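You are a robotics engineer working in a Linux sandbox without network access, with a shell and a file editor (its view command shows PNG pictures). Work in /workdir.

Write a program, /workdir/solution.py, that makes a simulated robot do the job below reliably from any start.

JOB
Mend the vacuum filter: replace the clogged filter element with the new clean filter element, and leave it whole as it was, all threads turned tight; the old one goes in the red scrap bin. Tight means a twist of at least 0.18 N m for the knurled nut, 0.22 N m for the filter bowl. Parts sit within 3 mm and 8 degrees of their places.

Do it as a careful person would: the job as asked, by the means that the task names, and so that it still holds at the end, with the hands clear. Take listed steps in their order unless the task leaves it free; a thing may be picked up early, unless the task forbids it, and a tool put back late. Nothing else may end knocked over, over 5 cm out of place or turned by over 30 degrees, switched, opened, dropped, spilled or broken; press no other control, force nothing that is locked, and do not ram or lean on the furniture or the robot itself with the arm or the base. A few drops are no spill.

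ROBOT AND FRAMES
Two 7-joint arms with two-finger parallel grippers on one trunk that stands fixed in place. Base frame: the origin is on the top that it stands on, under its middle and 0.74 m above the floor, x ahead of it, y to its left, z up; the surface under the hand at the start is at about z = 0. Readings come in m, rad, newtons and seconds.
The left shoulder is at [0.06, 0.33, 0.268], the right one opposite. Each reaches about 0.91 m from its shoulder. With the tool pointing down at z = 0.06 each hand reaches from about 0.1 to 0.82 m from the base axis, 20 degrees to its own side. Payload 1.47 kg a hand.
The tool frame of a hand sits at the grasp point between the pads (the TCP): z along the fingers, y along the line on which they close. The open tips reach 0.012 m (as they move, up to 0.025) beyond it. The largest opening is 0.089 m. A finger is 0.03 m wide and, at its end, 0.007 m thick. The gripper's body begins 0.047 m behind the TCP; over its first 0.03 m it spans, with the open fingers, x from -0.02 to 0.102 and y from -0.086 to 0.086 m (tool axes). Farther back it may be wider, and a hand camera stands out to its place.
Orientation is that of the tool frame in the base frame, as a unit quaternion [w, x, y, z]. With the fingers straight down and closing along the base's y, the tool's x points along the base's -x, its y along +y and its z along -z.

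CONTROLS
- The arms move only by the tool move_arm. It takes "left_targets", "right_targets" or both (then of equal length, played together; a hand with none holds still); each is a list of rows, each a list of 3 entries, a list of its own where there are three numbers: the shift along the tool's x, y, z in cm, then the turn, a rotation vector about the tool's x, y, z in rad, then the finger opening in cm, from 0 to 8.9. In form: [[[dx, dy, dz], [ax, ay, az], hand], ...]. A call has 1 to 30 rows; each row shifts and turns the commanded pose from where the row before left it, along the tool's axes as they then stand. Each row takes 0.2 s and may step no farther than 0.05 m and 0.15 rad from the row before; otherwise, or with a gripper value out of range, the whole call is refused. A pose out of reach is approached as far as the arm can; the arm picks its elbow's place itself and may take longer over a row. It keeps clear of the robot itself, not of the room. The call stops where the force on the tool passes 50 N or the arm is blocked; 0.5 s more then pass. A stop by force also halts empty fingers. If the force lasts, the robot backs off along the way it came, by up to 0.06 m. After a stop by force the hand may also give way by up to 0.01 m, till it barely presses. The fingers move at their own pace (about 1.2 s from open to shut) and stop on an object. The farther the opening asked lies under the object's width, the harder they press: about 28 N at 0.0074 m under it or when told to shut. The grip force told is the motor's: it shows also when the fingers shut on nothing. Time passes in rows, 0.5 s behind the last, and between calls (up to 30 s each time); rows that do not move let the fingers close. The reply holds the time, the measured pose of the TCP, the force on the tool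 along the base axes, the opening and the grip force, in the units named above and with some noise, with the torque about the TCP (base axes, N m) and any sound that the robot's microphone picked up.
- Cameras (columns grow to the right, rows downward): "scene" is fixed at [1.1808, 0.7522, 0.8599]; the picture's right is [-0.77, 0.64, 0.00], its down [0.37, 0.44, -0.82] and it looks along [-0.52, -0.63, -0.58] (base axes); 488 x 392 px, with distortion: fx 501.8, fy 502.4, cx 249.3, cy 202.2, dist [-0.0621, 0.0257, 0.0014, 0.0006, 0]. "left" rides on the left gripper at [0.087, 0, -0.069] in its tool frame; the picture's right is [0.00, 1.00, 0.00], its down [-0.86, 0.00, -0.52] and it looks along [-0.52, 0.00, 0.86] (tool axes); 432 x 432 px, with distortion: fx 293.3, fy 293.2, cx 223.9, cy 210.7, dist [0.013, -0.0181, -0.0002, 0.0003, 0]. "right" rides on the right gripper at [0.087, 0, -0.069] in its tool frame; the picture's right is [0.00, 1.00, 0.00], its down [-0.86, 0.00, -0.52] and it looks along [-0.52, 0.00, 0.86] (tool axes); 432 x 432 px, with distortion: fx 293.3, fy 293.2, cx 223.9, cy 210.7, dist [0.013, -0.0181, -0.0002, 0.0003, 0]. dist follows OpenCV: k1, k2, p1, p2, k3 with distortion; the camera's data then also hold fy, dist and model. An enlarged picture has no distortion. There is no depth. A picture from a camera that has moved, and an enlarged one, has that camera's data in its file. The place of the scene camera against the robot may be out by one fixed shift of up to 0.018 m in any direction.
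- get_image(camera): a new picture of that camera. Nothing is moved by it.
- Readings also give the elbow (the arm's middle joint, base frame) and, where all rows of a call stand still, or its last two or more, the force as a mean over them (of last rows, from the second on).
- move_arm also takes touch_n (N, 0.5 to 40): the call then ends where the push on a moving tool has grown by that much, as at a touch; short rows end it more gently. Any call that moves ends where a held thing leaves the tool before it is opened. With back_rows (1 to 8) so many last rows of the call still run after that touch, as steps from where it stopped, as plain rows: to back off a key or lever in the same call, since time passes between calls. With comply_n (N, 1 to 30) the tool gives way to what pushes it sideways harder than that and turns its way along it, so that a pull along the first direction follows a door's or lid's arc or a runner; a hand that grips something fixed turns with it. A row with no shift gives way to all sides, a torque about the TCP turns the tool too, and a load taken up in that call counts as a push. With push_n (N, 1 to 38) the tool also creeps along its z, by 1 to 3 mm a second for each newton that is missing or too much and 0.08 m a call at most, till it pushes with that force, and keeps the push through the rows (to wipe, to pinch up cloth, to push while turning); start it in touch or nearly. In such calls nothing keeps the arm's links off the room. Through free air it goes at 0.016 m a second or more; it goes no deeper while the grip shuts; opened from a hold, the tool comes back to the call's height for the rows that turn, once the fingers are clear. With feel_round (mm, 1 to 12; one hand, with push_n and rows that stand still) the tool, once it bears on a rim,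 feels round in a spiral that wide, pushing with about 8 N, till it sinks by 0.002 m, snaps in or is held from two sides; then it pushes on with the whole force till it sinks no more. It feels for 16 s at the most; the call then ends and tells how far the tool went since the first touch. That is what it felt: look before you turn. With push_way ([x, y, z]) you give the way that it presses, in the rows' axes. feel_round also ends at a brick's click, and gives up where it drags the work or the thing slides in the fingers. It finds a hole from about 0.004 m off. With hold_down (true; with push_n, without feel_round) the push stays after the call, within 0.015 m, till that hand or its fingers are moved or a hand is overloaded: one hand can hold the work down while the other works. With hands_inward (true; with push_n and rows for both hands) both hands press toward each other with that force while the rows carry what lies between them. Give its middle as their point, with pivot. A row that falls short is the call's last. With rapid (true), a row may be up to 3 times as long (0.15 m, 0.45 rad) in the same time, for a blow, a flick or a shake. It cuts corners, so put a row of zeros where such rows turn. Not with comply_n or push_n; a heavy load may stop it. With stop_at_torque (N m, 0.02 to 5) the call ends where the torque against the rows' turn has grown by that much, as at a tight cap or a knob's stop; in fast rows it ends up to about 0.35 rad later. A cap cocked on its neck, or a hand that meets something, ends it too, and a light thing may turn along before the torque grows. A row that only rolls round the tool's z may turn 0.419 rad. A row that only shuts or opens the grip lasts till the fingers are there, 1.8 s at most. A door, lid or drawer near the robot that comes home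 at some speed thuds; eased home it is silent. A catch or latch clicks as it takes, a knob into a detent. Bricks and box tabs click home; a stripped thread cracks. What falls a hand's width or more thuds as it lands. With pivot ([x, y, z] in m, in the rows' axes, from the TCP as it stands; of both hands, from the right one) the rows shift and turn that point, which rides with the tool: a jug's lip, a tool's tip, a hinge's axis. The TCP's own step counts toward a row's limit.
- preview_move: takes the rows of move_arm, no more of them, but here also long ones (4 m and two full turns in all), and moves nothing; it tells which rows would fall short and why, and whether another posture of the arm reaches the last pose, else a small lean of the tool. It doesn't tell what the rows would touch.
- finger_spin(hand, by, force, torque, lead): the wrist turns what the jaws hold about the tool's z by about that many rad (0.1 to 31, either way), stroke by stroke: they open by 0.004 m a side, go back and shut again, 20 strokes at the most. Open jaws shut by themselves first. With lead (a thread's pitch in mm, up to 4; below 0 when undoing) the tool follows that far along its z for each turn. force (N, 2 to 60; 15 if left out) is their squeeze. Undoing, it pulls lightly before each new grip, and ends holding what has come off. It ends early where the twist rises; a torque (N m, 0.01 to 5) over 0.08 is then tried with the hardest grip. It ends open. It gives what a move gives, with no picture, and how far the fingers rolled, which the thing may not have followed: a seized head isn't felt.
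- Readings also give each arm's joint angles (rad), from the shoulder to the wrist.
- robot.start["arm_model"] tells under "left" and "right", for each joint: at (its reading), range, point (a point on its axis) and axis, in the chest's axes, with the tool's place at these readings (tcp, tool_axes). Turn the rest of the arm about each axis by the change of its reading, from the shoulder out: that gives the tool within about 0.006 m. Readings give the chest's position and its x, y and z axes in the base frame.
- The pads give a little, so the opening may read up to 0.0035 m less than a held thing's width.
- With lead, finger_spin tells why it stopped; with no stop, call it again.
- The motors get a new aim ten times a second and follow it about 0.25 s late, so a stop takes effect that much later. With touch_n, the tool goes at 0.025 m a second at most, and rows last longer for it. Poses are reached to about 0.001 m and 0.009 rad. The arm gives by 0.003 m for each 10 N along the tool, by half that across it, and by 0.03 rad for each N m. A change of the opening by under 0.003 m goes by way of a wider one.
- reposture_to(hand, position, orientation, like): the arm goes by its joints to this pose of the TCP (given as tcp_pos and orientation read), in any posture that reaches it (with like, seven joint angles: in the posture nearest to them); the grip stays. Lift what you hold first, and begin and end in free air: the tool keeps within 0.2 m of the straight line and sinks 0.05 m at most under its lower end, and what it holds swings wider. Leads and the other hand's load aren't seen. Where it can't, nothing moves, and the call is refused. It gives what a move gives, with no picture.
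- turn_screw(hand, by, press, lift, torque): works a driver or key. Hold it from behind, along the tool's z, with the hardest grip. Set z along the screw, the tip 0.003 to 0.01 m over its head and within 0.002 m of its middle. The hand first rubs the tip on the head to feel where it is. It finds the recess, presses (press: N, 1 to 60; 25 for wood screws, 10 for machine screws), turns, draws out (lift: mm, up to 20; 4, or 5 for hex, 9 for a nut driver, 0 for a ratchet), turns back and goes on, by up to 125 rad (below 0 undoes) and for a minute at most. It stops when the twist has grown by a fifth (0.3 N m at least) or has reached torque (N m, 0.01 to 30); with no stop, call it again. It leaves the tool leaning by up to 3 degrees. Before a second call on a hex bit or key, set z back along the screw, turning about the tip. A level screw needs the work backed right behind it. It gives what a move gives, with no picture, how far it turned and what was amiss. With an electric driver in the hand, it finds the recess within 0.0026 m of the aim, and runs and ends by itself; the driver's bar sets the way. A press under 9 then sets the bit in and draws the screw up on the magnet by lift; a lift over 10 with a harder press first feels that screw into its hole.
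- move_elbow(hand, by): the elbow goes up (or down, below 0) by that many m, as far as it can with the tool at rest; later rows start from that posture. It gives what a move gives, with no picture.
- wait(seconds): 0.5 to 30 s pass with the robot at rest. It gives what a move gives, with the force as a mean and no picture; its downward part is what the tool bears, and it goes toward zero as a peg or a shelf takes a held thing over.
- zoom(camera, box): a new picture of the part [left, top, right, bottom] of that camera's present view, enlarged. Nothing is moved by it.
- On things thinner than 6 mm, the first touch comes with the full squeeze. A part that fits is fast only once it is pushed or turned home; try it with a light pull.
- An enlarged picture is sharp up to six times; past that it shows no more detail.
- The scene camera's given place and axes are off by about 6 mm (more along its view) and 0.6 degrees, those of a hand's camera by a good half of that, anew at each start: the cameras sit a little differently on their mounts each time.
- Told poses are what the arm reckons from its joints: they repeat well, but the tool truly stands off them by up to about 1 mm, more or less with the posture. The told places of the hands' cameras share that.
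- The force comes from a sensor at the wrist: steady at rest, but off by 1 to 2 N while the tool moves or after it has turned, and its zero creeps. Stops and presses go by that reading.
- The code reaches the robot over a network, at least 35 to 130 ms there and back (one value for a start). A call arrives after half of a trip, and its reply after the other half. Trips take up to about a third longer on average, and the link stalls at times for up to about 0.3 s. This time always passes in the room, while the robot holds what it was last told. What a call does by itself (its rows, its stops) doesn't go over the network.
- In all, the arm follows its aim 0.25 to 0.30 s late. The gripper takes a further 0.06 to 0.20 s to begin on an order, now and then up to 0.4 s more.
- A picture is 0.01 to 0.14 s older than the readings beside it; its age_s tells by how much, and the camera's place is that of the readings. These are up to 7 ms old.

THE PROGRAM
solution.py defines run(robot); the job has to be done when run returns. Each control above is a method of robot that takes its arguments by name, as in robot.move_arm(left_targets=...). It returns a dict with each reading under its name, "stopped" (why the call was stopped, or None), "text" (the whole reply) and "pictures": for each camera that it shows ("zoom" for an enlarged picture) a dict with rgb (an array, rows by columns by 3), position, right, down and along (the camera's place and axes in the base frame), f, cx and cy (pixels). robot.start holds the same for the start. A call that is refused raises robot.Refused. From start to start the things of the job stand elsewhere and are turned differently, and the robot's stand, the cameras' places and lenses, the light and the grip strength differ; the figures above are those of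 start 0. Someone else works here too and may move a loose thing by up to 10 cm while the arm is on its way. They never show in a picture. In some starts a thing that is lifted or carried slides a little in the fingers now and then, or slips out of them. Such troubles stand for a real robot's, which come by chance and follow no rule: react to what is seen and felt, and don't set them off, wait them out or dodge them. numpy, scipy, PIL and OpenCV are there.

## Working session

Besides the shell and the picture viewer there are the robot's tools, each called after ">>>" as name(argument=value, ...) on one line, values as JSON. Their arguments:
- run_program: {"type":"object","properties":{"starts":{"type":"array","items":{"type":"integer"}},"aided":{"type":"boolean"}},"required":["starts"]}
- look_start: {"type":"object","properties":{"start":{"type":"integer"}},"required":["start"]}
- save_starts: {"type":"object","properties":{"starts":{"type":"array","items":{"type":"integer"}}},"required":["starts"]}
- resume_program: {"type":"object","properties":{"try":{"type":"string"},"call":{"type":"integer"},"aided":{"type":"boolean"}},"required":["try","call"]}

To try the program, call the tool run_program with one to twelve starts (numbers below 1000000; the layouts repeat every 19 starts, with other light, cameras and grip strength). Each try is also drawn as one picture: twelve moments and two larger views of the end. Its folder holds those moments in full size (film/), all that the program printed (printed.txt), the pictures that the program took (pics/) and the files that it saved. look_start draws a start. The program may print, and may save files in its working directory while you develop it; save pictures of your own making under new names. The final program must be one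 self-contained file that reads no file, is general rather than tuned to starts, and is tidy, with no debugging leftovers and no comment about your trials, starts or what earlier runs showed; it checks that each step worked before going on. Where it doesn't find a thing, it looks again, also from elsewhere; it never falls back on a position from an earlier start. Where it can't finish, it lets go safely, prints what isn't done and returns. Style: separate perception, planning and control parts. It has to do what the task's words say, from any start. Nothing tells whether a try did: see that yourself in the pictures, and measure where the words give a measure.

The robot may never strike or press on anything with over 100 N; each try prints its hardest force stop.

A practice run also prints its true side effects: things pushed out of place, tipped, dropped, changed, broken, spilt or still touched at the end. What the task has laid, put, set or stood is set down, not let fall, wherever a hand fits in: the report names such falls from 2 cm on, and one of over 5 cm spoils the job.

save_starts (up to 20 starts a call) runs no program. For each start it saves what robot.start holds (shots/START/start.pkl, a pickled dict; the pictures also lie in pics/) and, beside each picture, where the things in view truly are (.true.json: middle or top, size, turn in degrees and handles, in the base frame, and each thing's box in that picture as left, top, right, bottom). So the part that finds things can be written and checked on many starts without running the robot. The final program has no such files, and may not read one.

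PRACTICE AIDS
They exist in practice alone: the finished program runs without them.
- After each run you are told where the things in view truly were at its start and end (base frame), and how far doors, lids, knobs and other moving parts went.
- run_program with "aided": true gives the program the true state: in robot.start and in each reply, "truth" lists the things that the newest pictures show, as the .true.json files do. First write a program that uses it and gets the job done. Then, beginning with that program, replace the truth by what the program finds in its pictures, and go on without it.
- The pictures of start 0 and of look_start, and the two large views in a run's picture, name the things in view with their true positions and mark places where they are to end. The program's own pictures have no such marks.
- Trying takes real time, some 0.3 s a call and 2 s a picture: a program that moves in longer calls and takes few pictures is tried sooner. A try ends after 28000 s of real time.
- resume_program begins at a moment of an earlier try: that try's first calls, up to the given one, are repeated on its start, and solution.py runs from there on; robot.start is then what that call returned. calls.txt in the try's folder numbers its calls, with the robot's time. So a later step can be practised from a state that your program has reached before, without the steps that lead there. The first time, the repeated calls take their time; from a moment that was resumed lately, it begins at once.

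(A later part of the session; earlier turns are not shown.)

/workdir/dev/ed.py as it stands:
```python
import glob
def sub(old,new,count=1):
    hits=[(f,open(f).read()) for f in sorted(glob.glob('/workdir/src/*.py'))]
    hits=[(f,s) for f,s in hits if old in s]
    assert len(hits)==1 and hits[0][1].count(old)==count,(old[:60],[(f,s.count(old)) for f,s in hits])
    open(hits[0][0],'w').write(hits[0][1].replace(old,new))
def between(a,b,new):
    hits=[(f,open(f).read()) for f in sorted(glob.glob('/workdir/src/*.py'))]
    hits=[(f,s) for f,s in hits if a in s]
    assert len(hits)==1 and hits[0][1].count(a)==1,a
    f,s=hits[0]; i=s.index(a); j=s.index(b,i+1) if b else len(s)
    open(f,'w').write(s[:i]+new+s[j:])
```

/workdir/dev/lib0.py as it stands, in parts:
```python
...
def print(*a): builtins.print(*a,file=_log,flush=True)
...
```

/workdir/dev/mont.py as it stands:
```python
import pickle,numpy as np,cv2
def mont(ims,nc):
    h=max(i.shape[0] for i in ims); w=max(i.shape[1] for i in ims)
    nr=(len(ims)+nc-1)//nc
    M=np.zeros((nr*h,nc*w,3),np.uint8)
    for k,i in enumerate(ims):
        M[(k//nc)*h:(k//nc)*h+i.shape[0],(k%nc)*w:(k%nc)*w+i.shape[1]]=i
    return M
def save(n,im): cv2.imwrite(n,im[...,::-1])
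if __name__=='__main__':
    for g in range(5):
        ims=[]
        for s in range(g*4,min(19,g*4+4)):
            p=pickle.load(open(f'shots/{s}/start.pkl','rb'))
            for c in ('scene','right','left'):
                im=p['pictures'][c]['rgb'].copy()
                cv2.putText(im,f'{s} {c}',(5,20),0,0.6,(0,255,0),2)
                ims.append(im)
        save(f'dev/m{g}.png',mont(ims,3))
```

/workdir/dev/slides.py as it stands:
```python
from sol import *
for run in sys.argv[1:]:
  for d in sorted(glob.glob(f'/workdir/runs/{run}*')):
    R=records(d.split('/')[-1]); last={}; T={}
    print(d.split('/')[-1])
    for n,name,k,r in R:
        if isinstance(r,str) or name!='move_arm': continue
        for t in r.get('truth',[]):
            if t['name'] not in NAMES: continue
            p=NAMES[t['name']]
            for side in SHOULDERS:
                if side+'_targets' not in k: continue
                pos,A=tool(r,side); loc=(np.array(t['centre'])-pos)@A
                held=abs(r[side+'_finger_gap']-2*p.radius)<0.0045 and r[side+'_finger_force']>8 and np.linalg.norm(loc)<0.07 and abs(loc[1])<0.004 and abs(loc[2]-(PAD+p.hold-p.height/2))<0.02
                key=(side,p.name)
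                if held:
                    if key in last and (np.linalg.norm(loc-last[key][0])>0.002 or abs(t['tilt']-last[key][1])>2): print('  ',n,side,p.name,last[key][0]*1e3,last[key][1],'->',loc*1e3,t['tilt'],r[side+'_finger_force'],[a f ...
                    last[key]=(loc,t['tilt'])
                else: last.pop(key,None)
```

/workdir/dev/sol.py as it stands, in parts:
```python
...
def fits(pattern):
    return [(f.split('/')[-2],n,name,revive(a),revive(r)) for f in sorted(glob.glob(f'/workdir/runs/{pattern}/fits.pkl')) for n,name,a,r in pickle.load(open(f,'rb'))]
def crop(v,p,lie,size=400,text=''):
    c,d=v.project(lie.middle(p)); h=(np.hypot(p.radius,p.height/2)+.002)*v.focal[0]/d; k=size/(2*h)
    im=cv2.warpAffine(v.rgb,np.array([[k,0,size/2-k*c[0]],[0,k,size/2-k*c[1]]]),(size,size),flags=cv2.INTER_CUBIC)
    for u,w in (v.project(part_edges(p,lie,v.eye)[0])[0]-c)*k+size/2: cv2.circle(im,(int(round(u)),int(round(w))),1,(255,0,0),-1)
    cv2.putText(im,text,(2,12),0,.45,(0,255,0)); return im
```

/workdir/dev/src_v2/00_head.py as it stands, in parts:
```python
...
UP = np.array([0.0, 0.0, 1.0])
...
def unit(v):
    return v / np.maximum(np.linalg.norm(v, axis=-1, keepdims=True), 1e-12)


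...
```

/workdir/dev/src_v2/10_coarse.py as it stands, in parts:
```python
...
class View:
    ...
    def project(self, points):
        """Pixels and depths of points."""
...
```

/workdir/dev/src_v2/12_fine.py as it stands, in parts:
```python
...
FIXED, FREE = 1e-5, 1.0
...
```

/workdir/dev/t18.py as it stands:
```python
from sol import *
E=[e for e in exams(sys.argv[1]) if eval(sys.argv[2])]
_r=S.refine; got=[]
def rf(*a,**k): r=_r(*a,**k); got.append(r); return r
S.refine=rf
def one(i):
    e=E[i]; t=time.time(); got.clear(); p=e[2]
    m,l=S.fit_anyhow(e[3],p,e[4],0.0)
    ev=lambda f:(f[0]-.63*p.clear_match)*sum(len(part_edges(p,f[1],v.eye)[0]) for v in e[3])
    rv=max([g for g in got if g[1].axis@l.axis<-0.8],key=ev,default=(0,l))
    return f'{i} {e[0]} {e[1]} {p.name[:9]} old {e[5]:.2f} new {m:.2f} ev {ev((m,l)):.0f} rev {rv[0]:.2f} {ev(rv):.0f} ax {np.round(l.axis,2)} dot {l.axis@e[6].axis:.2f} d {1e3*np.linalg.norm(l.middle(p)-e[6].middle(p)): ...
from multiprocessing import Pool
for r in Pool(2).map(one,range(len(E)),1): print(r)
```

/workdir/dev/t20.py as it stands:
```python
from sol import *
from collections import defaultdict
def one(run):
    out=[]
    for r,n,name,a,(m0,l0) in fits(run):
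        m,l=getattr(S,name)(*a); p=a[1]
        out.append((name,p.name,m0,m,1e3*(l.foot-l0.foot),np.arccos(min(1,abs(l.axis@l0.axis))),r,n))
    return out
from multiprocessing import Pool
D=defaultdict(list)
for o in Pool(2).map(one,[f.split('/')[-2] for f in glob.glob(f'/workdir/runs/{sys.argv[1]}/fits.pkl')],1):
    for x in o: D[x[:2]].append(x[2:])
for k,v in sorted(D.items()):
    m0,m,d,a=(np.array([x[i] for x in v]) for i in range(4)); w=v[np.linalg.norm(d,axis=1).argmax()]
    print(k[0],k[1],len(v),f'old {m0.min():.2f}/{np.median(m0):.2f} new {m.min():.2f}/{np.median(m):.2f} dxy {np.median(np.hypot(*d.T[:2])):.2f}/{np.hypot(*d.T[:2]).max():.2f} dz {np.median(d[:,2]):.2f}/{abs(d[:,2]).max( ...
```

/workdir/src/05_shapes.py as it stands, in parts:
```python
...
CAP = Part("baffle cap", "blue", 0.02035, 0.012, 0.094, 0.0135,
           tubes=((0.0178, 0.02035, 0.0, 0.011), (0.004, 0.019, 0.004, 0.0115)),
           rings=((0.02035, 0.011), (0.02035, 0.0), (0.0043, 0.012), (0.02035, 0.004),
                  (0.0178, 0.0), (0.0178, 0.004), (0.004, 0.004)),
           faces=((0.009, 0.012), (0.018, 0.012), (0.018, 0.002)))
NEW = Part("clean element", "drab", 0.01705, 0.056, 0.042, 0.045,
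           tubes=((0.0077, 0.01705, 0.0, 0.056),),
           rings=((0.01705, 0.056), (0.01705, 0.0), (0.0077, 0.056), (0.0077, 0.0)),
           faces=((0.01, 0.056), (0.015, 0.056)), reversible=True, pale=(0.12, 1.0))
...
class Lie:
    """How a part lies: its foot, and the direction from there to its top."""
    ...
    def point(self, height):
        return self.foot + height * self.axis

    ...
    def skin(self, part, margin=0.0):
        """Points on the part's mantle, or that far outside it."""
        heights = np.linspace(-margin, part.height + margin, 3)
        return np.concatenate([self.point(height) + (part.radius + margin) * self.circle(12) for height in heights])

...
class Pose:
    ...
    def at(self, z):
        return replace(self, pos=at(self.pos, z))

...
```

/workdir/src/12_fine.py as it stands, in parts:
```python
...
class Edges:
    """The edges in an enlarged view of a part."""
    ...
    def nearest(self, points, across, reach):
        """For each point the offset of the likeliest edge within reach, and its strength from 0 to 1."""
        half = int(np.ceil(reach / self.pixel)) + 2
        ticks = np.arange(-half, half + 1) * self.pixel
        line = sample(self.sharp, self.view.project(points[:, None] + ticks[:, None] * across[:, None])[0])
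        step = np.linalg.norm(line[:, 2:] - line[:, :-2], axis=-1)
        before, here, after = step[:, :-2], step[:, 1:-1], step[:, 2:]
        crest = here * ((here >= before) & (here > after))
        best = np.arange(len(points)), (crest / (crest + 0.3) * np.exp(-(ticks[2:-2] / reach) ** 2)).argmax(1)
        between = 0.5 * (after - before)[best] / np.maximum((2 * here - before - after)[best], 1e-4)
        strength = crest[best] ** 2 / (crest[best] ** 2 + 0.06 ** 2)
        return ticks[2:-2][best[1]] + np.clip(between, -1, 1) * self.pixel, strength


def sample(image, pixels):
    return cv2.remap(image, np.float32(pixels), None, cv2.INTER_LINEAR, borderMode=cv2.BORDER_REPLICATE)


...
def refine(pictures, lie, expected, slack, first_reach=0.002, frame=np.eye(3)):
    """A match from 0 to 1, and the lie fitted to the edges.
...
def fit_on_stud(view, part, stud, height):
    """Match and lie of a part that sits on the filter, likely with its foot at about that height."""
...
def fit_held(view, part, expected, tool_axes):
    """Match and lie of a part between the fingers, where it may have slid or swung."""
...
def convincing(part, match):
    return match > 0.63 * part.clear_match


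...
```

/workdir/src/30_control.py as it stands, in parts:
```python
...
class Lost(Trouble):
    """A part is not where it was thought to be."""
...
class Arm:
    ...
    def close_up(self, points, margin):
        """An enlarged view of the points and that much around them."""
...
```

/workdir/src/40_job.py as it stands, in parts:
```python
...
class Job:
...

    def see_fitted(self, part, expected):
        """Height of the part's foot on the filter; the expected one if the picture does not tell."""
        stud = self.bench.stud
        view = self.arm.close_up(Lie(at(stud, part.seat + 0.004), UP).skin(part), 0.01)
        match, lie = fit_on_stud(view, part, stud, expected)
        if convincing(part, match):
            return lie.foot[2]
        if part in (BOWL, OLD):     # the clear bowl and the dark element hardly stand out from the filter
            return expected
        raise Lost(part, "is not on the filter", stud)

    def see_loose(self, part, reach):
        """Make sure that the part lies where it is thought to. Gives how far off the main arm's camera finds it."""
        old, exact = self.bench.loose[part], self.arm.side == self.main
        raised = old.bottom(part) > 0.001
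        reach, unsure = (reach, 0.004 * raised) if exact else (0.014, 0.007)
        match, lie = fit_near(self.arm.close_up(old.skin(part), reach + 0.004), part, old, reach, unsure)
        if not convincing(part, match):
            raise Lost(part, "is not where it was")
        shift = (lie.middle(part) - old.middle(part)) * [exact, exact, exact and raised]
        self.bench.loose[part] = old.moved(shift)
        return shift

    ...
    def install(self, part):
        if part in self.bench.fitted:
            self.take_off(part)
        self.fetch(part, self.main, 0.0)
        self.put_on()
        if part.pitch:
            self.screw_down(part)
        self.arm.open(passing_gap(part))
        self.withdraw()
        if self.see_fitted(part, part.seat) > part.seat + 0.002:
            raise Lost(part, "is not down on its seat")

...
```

```bash
cd /workdir/dev; cat > e6.py <<'E'
from ed import *
between('    def see_fitted(','    def see_loose(','''    def see_fitted(self, part, expected, needed=False):
        """Height of the part's foot on the filter; the expected one if the picture does not tell and need not."""
        stud = self.bench.stud
        view = self.arm.close_up(Lie(at(stud, part.seat + 0.004), UP).skin(part), 0.01)
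        match, lie = fit_on_stud(view, part, stud, expected)
        if needed and not convincing(part, match):
            raise Lost(part, "is not on the filter")
        return lie.foot[2] if convincing(part, match) else expected

''')
sub('if self.see_fitted(part, part.seat) >','if self.see_fitted(part, part.seat, needed=not part.pitch) >')
sub('''tubes=((0.0077, 0.01705, 0.0, 0.056),),
           rings=((0.01705, 0.056), (0.01705, 0.0),''','''tubes=((0.0077, 0.0168, 0.0, 0.056),),
           rings=((0.01705, 0.056), (0.01705, 0.0535), (0.01705, 0.0),''')
E
python3 e6.py; cat > t21.py <<'E'
from sol import *
last=None
for r,n,name,a,(m0,l0) in fits('027*'):
    if name=='fit_held':
        m,l=fit_held(*a)
        if r!=last: print('\n'+r[-3:],end=' '); last=r
        d=(l.foot-a[2].foot)@a[3]*1e3; print(f"{a[1].name.split()[1][:3]}{'' if a[2].foot[2]>.099 and not(a[1] is CAP and a[2].foot[2]<.12 and n>170) else '*'}({d[0]:.1f},{d[2]:.1f}){'S' if l.axis@a[2].axis<.9995 else ''}",end=' ')
E
python3 t21.py; echo; grep -c feel_round ../runs/027*/log.txt | tr '\n' ' '; python3 slides.py 2>/dev/null | tail -30 | cut -c1-200
```

```text
190 bow(0.6,-0.6) nut(0.6,0.1) cap*(-0.0,0.3) ele(-0.3,-0.1) ele(-0.4,0.3) cap(-0.3,0.0) nut(1.3,0.8) 
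191 bow(0.5,-0.6) nut(-1.3,0.1) cap(-0.6,-0.1) ele(-2.9,2.8) ele(-0.3,0.8) cap(-0.5,-0.0) cap*(0.1,-0.2) cap*(0.2,0.5) nut(0.3,0.0) bow(-0.4,0.3) 
192 bow(0.7,0.4) nut(0.2,-0.1) cap(-0.3,-0.0) ele(-0.8,-0.2) ele(-0.6,0.4) ele*(0.8,0.1) ele*(-7.2,11.6)S cap(-0.2,0.2) cap*(0.2,-0.2) cap*(-0.5,-0.3) nut(-0.2,0.3) bow(-0.4,0.3) 
196 bow(-0.0,-0.6) nut(-0.6,-0.2) cap(-0.3,0.1) ele*(-2.4,5.0) ele(0.1,0.6) cap(-0.6,-0.1) cap*(-0.6,0.9) cap(-0.3,-0.2) cap*(-0.1,-0.0) cap*(-0.0,-0.1) nut(-0.4,-0.2) 
199 bow(0.2,0.0) nut(0.2,0.7) cap(-0.5,-0.1) ele(-0.7,0.0) ele(-0.4,0.6) ele*(0.3,-0.2) ele*(-1.0,-0.7) cap(0.1,0.1) nut(-0.8,0.0) bow(-0.3,0.3) 
201 bow(0.5,0.2) nut(0.1,-0.3) cap(-0.4,0.1) ele(-0.9,-0.4) ele(-1.0,0.5) ele*(0.7,0.0) ele*(-1.3,-0.8) cap(-0.5,0.2) cap*(0.4,0.0) cap*(0.1,-0.3) nut(-0.7,0.4) bow(0.0,0.6) 
208 bow(0.2,0.3) nut(-0.7,0.0) cap*(-0.7,-0.2) ele(-0.3,0.4) ele(-0.3,1.1) cap(0.2,0.4) nut(0.0,0.3) bow(0.3,0.4) 
../runs/027_start190/log.txt:0 ../runs/027_start191/log.txt:1 ../runs/027_start192/log.txt:2 ../runs/027_start195/log.txt:2 ../runs/027_start196/log.txt:1 ../runs/027_start199/log.txt:1 ../runs/027_start201/log.txt:2 ../runs/027_start208/log.txt:0 
```

```bash
cd /workdir/dev; cat > t21.py <<'E'
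from sol import *
ims=[]
for r,n,name,a,(m0,l0) in fits('027_start19[126]'):
    if name=='fit_held' and a[1].reversible:
        m,l=fit_held(*a)
        if np.linalg.norm(l.foot-a[2].foot)>.003:
            m1,l1=refine([Edges(a[0],a[1],a[2].point(.056))],a[2],a[2],[.001,.001,.001,FIXED,FIXED,FIXED],frame=a[3])
            ims+=[crop(a[0],a[1],l1,300,f'{r} {n} {m1:.2f}'),crop(a[0],a[1],l,300,f'{m:.2f}')]
save('m.png',mont(ims,6))
E
python3 t21.py
```

```text
(no output)
```

View /workdir/dev/m.png

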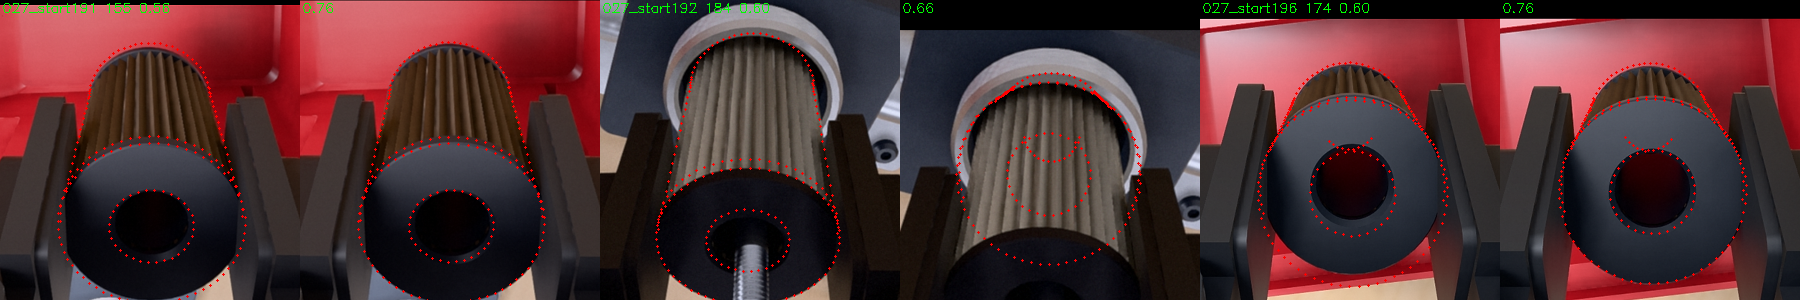

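```bash
cd /workdir/dev; python3 - <<'E'
from ed import *
sub('''        line = sample(self.sharp, self.view.project(points[:, None] + ticks[:, None] * across[:, None])[0])
''','''        along = unit(np.cross(across, points - self.view.eye))
        middle, aside, ahead = self.view.project(np.array([points, points + self.pixel * across, points + 0.0008 * along]))[0]
        pixels = middle[:, None] + (ticks / self.pixel)[:, None] * (aside - middle)[:, None]
        line = np.mean([sample(self.sharp, pixels + s * (ahead - middle)[:, None]) for s in np.linspace(-1, 1, 5)], 0)
''')
E
cat > t21.py <<'E'
from sol import *
for r,n,name,a,(m0,l0) in fits('027_start19[126]'):
    if name=='fit_held' and a[1].reversible:
        m,l=fit_held(*a); print(r[-3:],n,round(m,2),np.round((l.foot-a[2].foot)@a[3]*1e3,1),end='; ')
E
python3 t21.py; sed -i 's/m,l=getattr(S,name)(\*a); p=a\[1\]/m,l=getattr(S,name)(*a,*([l0.foot[2]+.0005] if name=="fit_on_stud" and len(a)==3 else [])); p=a[1]/' t20.py; python3 t20.py '027*'; python3 t18.py '02[2-7]*' 'e[5]<0.7 or e[2] is NUT' | cut -c1-130
```

```text
191 155 0.75 [-3.1 -0.7  2.9]; 191 170 0.73 [-0.3 -0.5  0.8]; 192 164 0.88 [-0.8 -0.3 -0.2]; 192 179 0.81 [-0.6 -0.   0.4]; 192 182 0.76 [ 0.8 -0.7  0.1]; 192 184 0.63 [-7.1  0.2 11.4]; 196 174 0.75 [-2.4  0.6  5. ]; 196 192 0.78 [-0.1  0.3  0.7]; fit_anyhow baffle cap 4 old 0.78/0.92 new 0.84/0.86 dxy 0.06/0.15 dz -0.00/0.00 ang 0.00 196 163
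fit_anyhow clean element 7 old 0.84/0.87 new 0.85/0.87 dxy 0.03/0.09 dz 0.00/56.00 ang 0.00 192 44
fit_anyhow clogged element 2 old 0.94/0.95 new 0.92/0.92 dxy 0.01/0.01 dz 28.00/56.00 ang 0.00 208 170
fit_anyhow knurled nut 3 old 0.66/0.70 new 0.84/0.85 dxy 19.95/20.62 dz 0.00/2.02 ang 0.04 190 142
fit_held baffle cap 24 old 0.56/0.85 new 0.79/0.84 dxy 0.12/2.19 dz 0.17/4.40 ang 0.05 196 238
fit_held clean element 13 old 0.65/0.76 new 0.63/0.78 dxy 0.63/6.57 dz 0.32/12.63 ang 0.39 192 184
fit_held clogged element 7 old 0.70/0.84 new 0.71/0.84 dxy 0.40/0.42 dz 0.27/0.38 ang 0.00 199 155
fit_held filter bowl 12 old 0.57/0.67 new 0.59/0.64 dxy 0.14/0.54 dz 0.04/0.82 ang 0.00 191 73
fit_held knurled nut 14 old 0.78/0.92 new 0.83/0.90 dxy 0.21/0.90 dz 0.11/0.75 ang 0.00 191 129
fit_near baffle cap 20 old 0.12/0.92 new 0.07/0.88 dxy 0.01/0.49 dz -0.00/0.00 ang 0.00 201 182
fit_near clean element 14 old 0.77/0.90 new 0.80/0.91 dxy 0.11/0.44 dz 0.00/0.00 ang 0.00 196 185
fit_near clogged element 3 old 0.10/0.87 new 0.08/0.73 dxy 0.02/3.49 dz -0.08/3.48 ang 0.00 208 176
fit_near filter bowl 10 old 0.59/0.70 new 0.56/0.67 dxy 0.06/0.10 dz 0.00/0.00 ang 0.00 208 324
fit_near knurled nut 61 old 0.70/0.83 new 0.56/0.83 dxy 0.04/1.33 dz -0.03/0.60 ang 0.00 190 147
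fit_on_stud baffle cap 14 old 0.89/0.93 new 0.84/0.87 dxy 0.01/0.05 dz -0.01/0.05 ang 0.00 199 197
fit_on_stud clean element 7 old 0.76/0.80 new 0.78/0.83 dxy 0.24/0.42 dz 0.34/0.49 ang 0.00 201 175
fit_on_stud clogged element 7 old 0.66/0.82 new 0.71/0.81 dxy 0.47/1.48 dz 0.35/4.23 ang 0.00 196 167
fit_on_stud filter bowl 60 old 0.26/0.55 new 0.31/0.57 dxy 0.00/0.00 dz 0.02/0.48 ang 0.00 199 355
fit_on_stud knurled nut 97 old 0.61/0.94 new 0.58/0.93 dxy 0.00/0.00 dz -0.04/0.13 ang 0.00 191 244
0 022_start140 139 knurled n old 0.87 new 0.84 ev 327 rev 0.82 232 ax [ 0.    0.4  -0.92] dot 1.00 d 0.4 t 6
1 026_start100 79 filter bo old 0.59 new 0.58 ev 197 rev 0.36 -17 ax [-0.29 -0.96 -0.  ] dot 1.00 d 0.2 t 14
2 026_start100 149 knurled n old 0.84 new 0.87 ev 359 rev 0.86 260 ax [ 0. -0. -1.] dot -1.00 d 0.1 t 1
3 026_start100 187 baffle ca old 0.33 new 0.35 ev -80 rev 0.00 -257 ax [ 0.14 -0.85  0.51] dot 0.96 d 3.2 t 7
4 026_start100 418 baffle ca old 0.64 new 0.76 ev 150 rev 0.63 82 ax [ 0.31  0.95 -0.  ] dot -1.00 d 0.8 t 7
5 026_start100 438 baffle ca old 0.61 new 0.70 ev 112 rev 0.64 85 ax [ 0.32  0.95 -0.  ] dot -1.00 d 0.9 t 6
6 026_start100 444 baffle ca old 0.40 new 0.30 ev -128 rev 0.36 -107 ax [-0.16 -0.99  0.  ] dot 0.98 d 4.3 t 5
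7 026_start100 465 baffle ca old 0.63 new 0.71 ev 122 rev 0.64 86 ax [ 0.32  0.95 -0.  ] dot -1.00 d 0.9 t 6
8 026_start114 147 knurled n old 0.33 new 0.25 ev -127 rev 0.04 -308 ax [-0.3   0.5   0.82] dot 0.95 d 16.2 t 6
9 026_start114 152 knurled n old 0.19 new 0.18 ev -278 rev 0.16 -288 ax [ 0.18 -0.98  0.  ] dot -0.98 d 12.3 t 11
10 026_start114 188 knurled n old 0.32 new 0.26 ev -118 rev 0.22 -173 ax [-0.17  0.19  0.97] dot 0.98 d 3.7 t 6
11 026_start114 193 knurled n old 0.20 new 0.19 ev -276 rev 0.19 -256 ax [-0.2  -0.98  0.  ] dot -1.00 d 3.9 t 8
12 027_start190 136 knurled n old 0.66 new 0.88 ev 319 rev 0.46 -42 ax [ 0.72  0.69 -0.  ] dot -1.00 d 5.2 t 1
13 027_start190 154 knurled n old 0.70 new 0.84 ev 274 rev 0.64 117 ax [ 0.73  0.69 -0.  ] dot -1.00 d 4.0 t 1
14 027_start195 288 filter bo old 0.21 new 0.25 ev -111 rev 0.26 -100 ax [-0.  0. -1.] dot -1.00 d 1.8 t 20
15 027_start195 294 filter bo old 0.19 new 0.21 ev -148 rev 0.25 -127 ax [ 0.  0. -1.] dot -1.00 d 3.7 t 14
16 027_start195 301 filter bo old 0.53 new 0.54 ev 160 rev 0.34 -38 ax [-0.72  0.69 -0.  ] dot 1.00 d 0.1 t 16
17 027_start195 309 filter bo old 0.54 new 0.57 ev 187 rev 0.34 -33 ax [-0.72  0.69 -0.  ] dot 1.00 d 0.1 t 10
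18 027_start195 336 filter bo old 0.60 new 0.54 ev 163 rev 0.44 59 ax [0.97 0.23 0.  ] dot 1.00 d 0.1 t 8
19 027_start195 358 filter bo old 0.70 new 0.70 ev 307 rev 0.46 71 ax [-0.  0.  1.] dot 1.00 d 0.1 t 1
20 027_start196 300 knurled n old 0.89 new 0.85 ev 345 rev 0.82 227 ax [ 0. -0. -1.] dot 1.00 d 0.1 t 1
```

```bash
cd /workdir && wc -l src/* && cat dev/build.sh && cat src/00_head.py src/05_shapes.py src/10_coarse.py
```

```text
   58 src/00_head.py
  159 src/05_shapes.py
  148 src/10_coarse.py
  216 src/12_fine.py
  337 src/20_planning.py
  209 src/30_control.py
  533 src/40_job.py
 1660 total
#!/bin/bash
cd /workdir; cat src/*.py > solution.py; for f in "$@"; do cat dev/$f.py >> solution.py; done; python3 -m py_compile solution.py && wc -l solution.py
"""Mend the vacuum filter: bowl, nut and cap off, elements changed, all put back and turned tight.

The file has four parts: the shapes of things, perception, planning and control.
Lengths are in metres and angles in radians, in the base frame unless said otherwise.
"""
from contextlib import suppress
from dataclasses import dataclass, replace
from functools import cached_property, partial
from itertools import chain, combinations, product

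import cv2
import numpy as np
from scipy import ndimage
from scipy.spatial.transform import Rotation

UP = np.array([0.0, 0.0, 1.0])


def at(point, z):
    """The point at height z over or under the given one."""
    return np.array([point[0], point[1], z], float)


def unit(v):
    return v / np.maximum(np.linalg.norm(v, axis=-1, keepdims=True), 1e-12)


def heading(angle):
    return np.stack([np.cos(angle), np.sin(angle), np.zeros_like(angle)], -1)


def about_z(angle):
    return Rotation.from_rotvec(angle * UP).as_matrix()


def wrapped(angle):
    return (angle + np.pi) % (2 * np.pi) - np.pi


def apart(a, b):
    """Level distance between points."""
    return np.linalg.norm(np.asarray(a)[..., :2] - np.asarray(b)[..., :2], axis=-1)


def grid(centre, reach, step):
    """A square of points on the table, indexed by x, then y."""
    ticks = np.arange(-round(reach / step), round(reach / step) + 1) * step
    x, y = np.meshgrid(centre[0] + ticks, centre[1] + ticks, indexing="ij")
    return np.stack([x, y, np.zeros_like(x)], -1)


def best_first(options):
    """Pairs of a merit and a choice, sorted."""
    return sorted(options, key=lambda option: -option[0])


def best_of(options):
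    return best_first(options)[0]

# ======================================================================== shapes

@dataclass(frozen=True)
class Part:
    """A round part of the filter. Heights on it count from its foot."""
    name: str
    colour: str
    radius: float
    height: float
    seat: float         # height of its foot over the table when it is fitted
    hold: float         # height on it for the middle of the pads
    tubes: tuple        # its body: inner radius, outer radius, lower end, upper end
    rings: tuple        # its circular edges: radius, height
    faces: tuple        # circles on which its colour shows: radius, height
    pitch: float = 0.0
    travel: float = 0.0  # length of its thread
    tight: float = 0.0   # least twist in N m
    reversible: bool = False
    pale: tuple = (0.0, 1.0)    # least and greatest share of its mantle that looks pale
    clear_match: float = 0.8    # share of its edges that shows in a good picture


BOWL = Part("filter bowl", "drab", 0.0278, 0.092, 0.042, 0.07,
            tubes=((0.025, 0.0278, 0.0, 0.0159), (0.0275, 0.0275, 0.016, 0.09), (0.0245, 0.0245, 0.016, 0.085)),
            rings=((0.0278, 0.0), (0.0278, 0.0159), (0.0261, 0.0908), (0.0239, 0.0853)),
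            faces=((0.02, 0.005), (0.02, 0.05), (0.02, 0.09)), pitch=0.002, travel=0.006, tight=0.22, clear_match=0.6)
NUT = Part("knurled nut", "gold", 0.0126, 0.016, 0.106, 0.0135,
           tubes=((0.004, 0.0126, 0.0048, 0.015), (0.004, 0.012, 0.004, 0.016), (0.004, 0.006, 0.0, 0.005)),
           rings=((0.012, 0.016), (0.0126, 0.015), (0.0126, 0.0048), (0.0042, 0.016), (0.0035, 0.015),
                  (0.0118, 0.004), (0.006, 0.004), (0.0058, 0.0), (0.004, 0.0)),
           faces=((0.007, 0.016), (0.011, 0.016), (0.005, 0.001)), pitch=0.001, travel=0.0055, tight=0.18)
CAP = Part("baffle cap", "blue", 0.02035, 0.012, 0.094, 0.0135,
           tubes=((0.0178, 0.02035, 0.0, 0.011), (0.004, 0.019, 0.004, 0.0115)),
           rings=((0.02035, 0.011), (0.02035, 0.0), (0.0043, 0.012), (0.02035, 0.004),
                  (0.0178, 0.0), (0.0178, 0.004), (0.004, 0.004)),
           faces=((0.009, 0.012), (0.018, 0.012), (0.018, 0.002)))
NEW = Part("clean element", "drab", 0.01705, 0.056, 0.042, 0.045,
           tubes=((0.0077, 0.0168, 0.0, 0.056),),
           rings=((0.01705, 0.056), (0.01705, 0.0535), (0.01705, 0.0), (0.0077, 0.056), (0.0077, 0.0)),
           faces=((0.01, 0.056), (0.015, 0.056)), reversible=True, pale=(0.12, 1.0))
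OLD = replace(NEW, name="clogged element", pale=(0.0, 0.3))

STUD_TOP = 0.113
BIN_RIM, BIN_FLOOR = 0.075, 0.003
BIN_OUTSIDE, BIN_INSIDE = (0.051, -0.085, 0.085), (0.037, -0.047, 0.071)   # half width, front, back
BIN_OUTLINES = {0.0: (0.041, -0.047, 0.075), 0.04: (0.046, -0.083, 0.079), 0.073: (0.05, -0.05, 0.084)}

SHOULDERS = {"left": np.array([0.06, 0.33, 0.268]), "right": np.array([0.06, -0.33, 0.268])}
OTHER = {"left": "right", "right": "left"}
WIDE_OPEN = 0.089
PAD, TIP = 0.013, 0.025     # middle of the pads and end of the fingers, beyond the TCP


def outside_box(points, box):
    """Signed level distance of points, given in the bin's axes, from one of its rectangles."""
    width, front, back = box
    return np.max([abs(points[..., 0]) - width, front - points[..., 1], points[..., 1] - back], 0)


def hand_balls(gap):
    """Balls (x, y, z, radius) in the tool frame that fill the hand."""
    balls = [(0.08, 0, -0.078, 0.03), (0.04, 0, -0.085, 0.025), (0, 0, -0.07, 0.024),
             (0, 0, -0.12, 0.048), (-0.01, 0, -0.18, 0.055), (0, 0, -0.26, 0.07)]
    for side in (1, -1):
        balls += [(x, side * (gap / 2 + out), z, 0.007)
                  for x in (-0.009, 0.009) for out, z in ((0.002, 0.018), (0.005, 0.003), (0.009, -0.012))]
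        balls += [(0, side * (gap / 2 + 0.012), -0.035, 0.017), (0, side * (gap / 2 + 0.024), -0.067, 0.02)]
    return np.array(balls)


def finger_depth(tilt):
    """How far the fingers reach below the TCP."""
    return TIP * np.cos(tilt) + 0.015 * abs(np.sin(tilt))


def finger_corners(gap):
    """Corners, in the tool frame, of a hull round each finger."""
    sides = ((gap / 2 - 0.005, TIP), (gap / 2 + 0.014, TIP), (gap / 2 - 0.005, -0.03), (gap / 2 + 0.055, -0.03))
    return np.array([[(x, side * y, z) for x in (-0.021, 0.021) for y, z in sides] for side in (1, -1)])


@dataclass(frozen=True, eq=False)
class Lie:
    """How a part lies: its foot, and the direction from there to its top."""
    foot: np.ndarray
    axis: np.ndarray

    def point(self, height):
        return self.foot + height * self.axis

    def circle(self, count):
        """Unit vectors round the axis."""
        u = unit(np.cross(self.axis, np.eye(3)[np.argmin(abs(self.axis))]))
        angle = np.arange(count)[:, None] * 2 * np.pi / count
        return np.cos(angle) * u + np.sin(angle) * np.cross(self.axis, u)

    def skin(self, part, margin=0.0):
        """Points on the part's mantle, or that far outside it."""
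        heights = np.linspace(-margin, part.height + margin, 3)
        return np.concatenate([self.point(height) + (part.radius + margin) * self.circle(12) for height in heights])

    def middle(self, part):
        return self.point(part.height / 2)

    def bottom(self, part):
        """Height of the part's lowest point."""
        return self.middle(part)[2] - abs(self.axis[2]) * part.height / 2 - np.hypot(*self.axis[:2]) * part.radius

    def moved(self, shift):
        return Lie(self.foot + shift, self.axis)


def lie_about(part, middle, axis):
    return Lie(middle - axis * part.height / 2, axis)


@dataclass(frozen=True, eq=False)
class Pose:
    """A pose of the tool: its camera is on the side given by yaw, and tilt swings the fingers that way."""
    pos: np.ndarray
    yaw: float
    tilt: float = 0.0

    @cached_property
    def axes(self):
        x = np.cos(self.tilt) * heading(self.yaw) + np.sin(self.tilt) * UP
        z = np.sin(self.tilt) * heading(self.yaw) - np.cos(self.tilt) * UP
        return np.column_stack([x, np.cross(z, x), z])

    def at(self, z):
        return replace(self, pos=at(self.pos, z))

    def moved(self, shift):
        return replace(self, pos=self.pos + shift)

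    def screwed(self, centre, angle, rise):
        """Turned anticlockwise about the upright line through the centre, and raised."""
        return Pose(centre + about_z(angle) @ (self.pos - centre) + rise * UP, self.yaw + angle, self.tilt)

    def equals(self, other):
        return np.allclose([*self.pos, self.yaw, self.tilt], [*other.pos, other.yaw, other.tilt])

    def steps_to(self, other, step=0.04):
        """Poses along the way to the other one, each within one row of the last."""
        way, turn = np.linalg.norm(other.pos - self.pos), abs(other.yaw - self.yaw) + abs(other.tilt - self.tilt)
        count = max(way / step, turn / 0.145)
        if self.tilt == other.tilt == 0:    # rows that barely shift may roll faster
            count = min(count, max(way / 0.00095, turn / 0.416))
        count = max(int(np.ceil(count)), 1)
        return [Pose(self.pos + s * (other.pos - self.pos), self.yaw + s * (other.yaw - self.yaw),
                     self.tilt + s * (other.tilt - self.tilt)) for s in np.arange(1, count + 1) / count]


def pose_with(tool_point, place, yaw, tilt=0.0):
    """The pose that brings a point of the tool frame to a place."""
    pose = Pose(place, yaw, tilt)
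    return pose.moved(-pose.axes @ tool_point)


# ======================================================================== perception

class View:
    """A picture with its camera, and its pixels sorted by colour against the wooden table."""

    def __init__(self, picture, shift=0.0, hidden=()):
        self.rgb = np.asarray(picture["rgb"])
        self.eye = np.array(picture["position"]) + shift
        self.axes = np.array([picture[k] for k in ("right", "down", "along")], float)
        self.focal = np.array([picture["f"], picture.get("fy", picture["f"])])
        self.middle = np.array([picture["cx"], picture["cy"]])
        self.dist = picture.get("dist")
        self.clear = np.ones(self.rgb.shape[:2], np.uint8)
        for corners in hidden:
            cv2.fillConvexPoly(self.clear, cv2.convexHull(self.project(corners)[0].astype(np.int32)), 0)

    def project(self, points):
        """Pixels and depths of points."""
        local = (points - self.eye) @ self.axes.T
        depth = np.maximum(local[..., 2], 1e-3)
        flat = local[..., :2] / depth[..., None]
        if self.dist is not None:
            r2 = np.minimum((flat ** 2).sum(-1, keepdims=True), 1.3)
            flat = flat * (1 + self.dist[0] * r2 + self.dist[1] * r2 ** 2)
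        return flat * self.focal + self.middle, depth

    def shows(self, colour, points):
        """Whether each point is in sight and has that colour."""
        height, width = self.clear.shape
        u, v = np.moveaxis(np.rint(self.project(points)[0]).astype(int), -1, 0)
        inside = (u >= 0) & (u < width) & (v >= 0) & (v < height)
        u, v = np.clip(u, 0, width - 1), np.clip(v, 0, height - 1)
        return self.colours[colour][v, u] & inside & (self.clear[v, u] > 0)

    @cached_property
    def colours(self):
        rgb = cv2.GaussianBlur(self.rgb.astype(np.float32), (0, 0), 0.8)
        r, g, b = np.moveaxis(np.log(rgb + 12), -1, 0)
        warm = r - b
        yellow = 2 * g - r - b - 0.3 * (warm - 0.2)
        light = rgb.mean(-1)
        woody = (warm > 0.2) & (warm < 0.6) & (abs(yellow) < 0.07) & (light > 70)
        wood_warm, wood_light = 0.35, 170.0
        if woody.mean() > 0.04:
            wood_warm, wood_light = np.median(warm[woody]), np.median(light[woody])
            yellow = yellow - np.median(yellow[woody])
        red = (yellow < -0.22) & (warm > 0) & (rgb[..., 0] > 0.25 * wood_light)
        blue = (warm < wood_warm - 0.75) & (rgb[..., 2] > 0.5 * wood_light)
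        dark = (light < 0.45 * wood_light) & ~red & ~blue
        wood = (warm > 0.65 * wood_warm - 0.02) & (warm < wood_warm + 0.35) & (abs(yellow + 0.02) < 0.08) & ~dark
        gold = (yellow > 0.08) & (warm > 0.45 * wood_warm) & (rgb[..., 0] > 0.45 * wood_light)
        return {"any": np.ones_like(red), "wood": wood, "red": red, "blue": blue, "dark": dark, "gold": gold,
                "ground": wood | red, "drab": ~(wood | red | blue | gold), "pale": rgb[..., 2] > 0.27 * wood_light}

    def share(self, colour, points, radius):
        """How much of a square of that half width round each point has the colour."""
        pixels, depth = self.project(points)
        half = (radius * self.focal[0] / depth)[..., None]
        size = self.clear.shape[::-1]
        u0, v0 = np.moveaxis(np.clip(np.rint(pixels - half), 0, size).astype(int), -1, 0)
        u1, v1 = np.moveaxis(np.clip(np.rint(pixels + half) + 1, 0, size).astype(int), -1, 0)
        hits, seen = (t[v1, u1] - t[v0, u1] - t[v1, u0] + t[v0, u0]
                      for t in (cv2.integral(self.colours[colour] * self.clear), cv2.integral(self.clear)))
        return hits / np.maximum(seen, 1)

    def spot(self, colour, points, radius):
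        """How much each point looks like the middle of a lone spot of that colour and radius."""
        return self.share(colour, points, 0.7 * radius) - self.share(colour, points, 2.4 * radius)


def agreed(views, points, score):
    """The mean score over the views that show each point; few views count for less."""
    seen = [view.shows("any", points) for view in views]
    return sum(s * score(view) for s, view in zip(seen, views)) / (sum(seen) + 1.0)


def peaks(points, score, least, count):
    """The best separate maxima of a score."""
    found = []
    while len(found) < count and score.max() > least:
        found.append(points[np.unravel_index(score.argmax(), score.shape)])
        score = np.where(apart(points, found[-1]) < 0.03, least, score)
    return found


def bare_table(views, points):
    """Where some view sees wood on a grid of points."""
    return ndimage.binary_opening(np.any([view.shows("wood", points) for view in views], 0), np.ones((3, 3)))


def table_top(bare):
    """The hull of the largest patch of bare table; walls are outside it."""
    patches, _ = ndimage.label(bare)
    largest = np.argwhere(patches == np.bincount(patches[bare]).argmax())
    return cv2.fillConvexPoly(np.zeros(bare.shape, np.uint8), cv2.convexHull(largest[:, ::-1].astype(np.int32)), 1)


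def find_filter(views):
    """Likely places of the filter: a gold nut on a blue cap over a dark body, with bare table around."""
    points = grid((0.35, 0.0), 0.7, 0.005)
    look = agreed(views, points + 0.11 * UP, lambda view: (
        view.spot("gold", points + (NUT.seat + NUT.height) * UP, NUT.radius)
        + view.share("blue", points + 0.1 * UP, 0.02) - view.share("blue", points + 0.1 * UP, 0.05)
        + 0.5 * view.share("dark", points + 0.035 * UP, 0.03)))
    bare = bare_table(views, points).astype(float)
    island = ndimage.uniform_filter(bare, 41) - 2 * ndimage.uniform_filter(bare, 11)
    return peaks(points, look * np.clip(island / 0.45, 0.3, 1), 0.12, 3)


def find_loose(views, part, middles):
    """A score for the part standing or lying on the table with its middle at each point."""
    return agreed(views, middles, lambda view: view.spot(part.colour, middles, part.radius)
                  * np.minimum(1, 0.2 + 2 * view.share("ground", middles, 2.5 * part.radius)))


def find_bin(views):
    """Middle and yaw of the scrap bin, or None: its outlines lie on red, with no red just beyond."""
    points = grid((0.35, 0.0), 0.8, 0.01)
    red = agreed(views, points, lambda view: view.spot("red", points + 0.035 * UP, 0.06)
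                 * view.share("red", points + 0.005 * UP, 0.02))
    best, found = 0.17, None
    step, margin = 0.002, 55
    for rough in peaks(points, red, 0.08, 2):
        near = grid(rough, 0.17, step)
        layers = {z: agreed(views, near + z * UP, lambda view: 1.0 * view.shows("red", near + z * UP)
                            - view.shows("wood", near + z * UP)).astype(np.float32) for z in BIN_OUTLINES}
        for yaw in np.arange(0, 2 * np.pi, np.radians(4)):
            local = grid((0, 0), margin * step, step) @ about_z(yaw)
            fit = 0
            for z, outline in BIN_OUTLINES.items():
                outside = outside_box(local, outline)
                stencil = np.exp(-(outside / 0.008) ** 2) * np.where(outside < 0, 1.0, -0.6)
                stencil = (stencil / stencil[stencil > 0].sum()).astype(np.float32)
                fit = fit + cv2.matchTemplate(layers[z], stencil, cv2.TM_CCORR) / len(layers)
            i, j = np.unravel_index(fit.argmax(), fit.shape)
            if fit[i, j] > best:
                best, found = fit[i, j], (near[i + margin, j + margin], yaw)
    return found


def bin_is_there(view, scrap_bin):
    """Whether the view shows red all over the place of the bin, as far as that is in sight."""
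    middle, yaw = scrap_bin
    local = grid((0, 0), 0.08, 0.005)
    floor = local[outside_box(local, BIN_INSIDE) < -0.005] @ about_z(yaw).T + middle
    points = np.concatenate([floor, floor + 0.04 * UP])
    return view.shows("red", points).sum() > 4 * view.shows("wood", points).sum()
```

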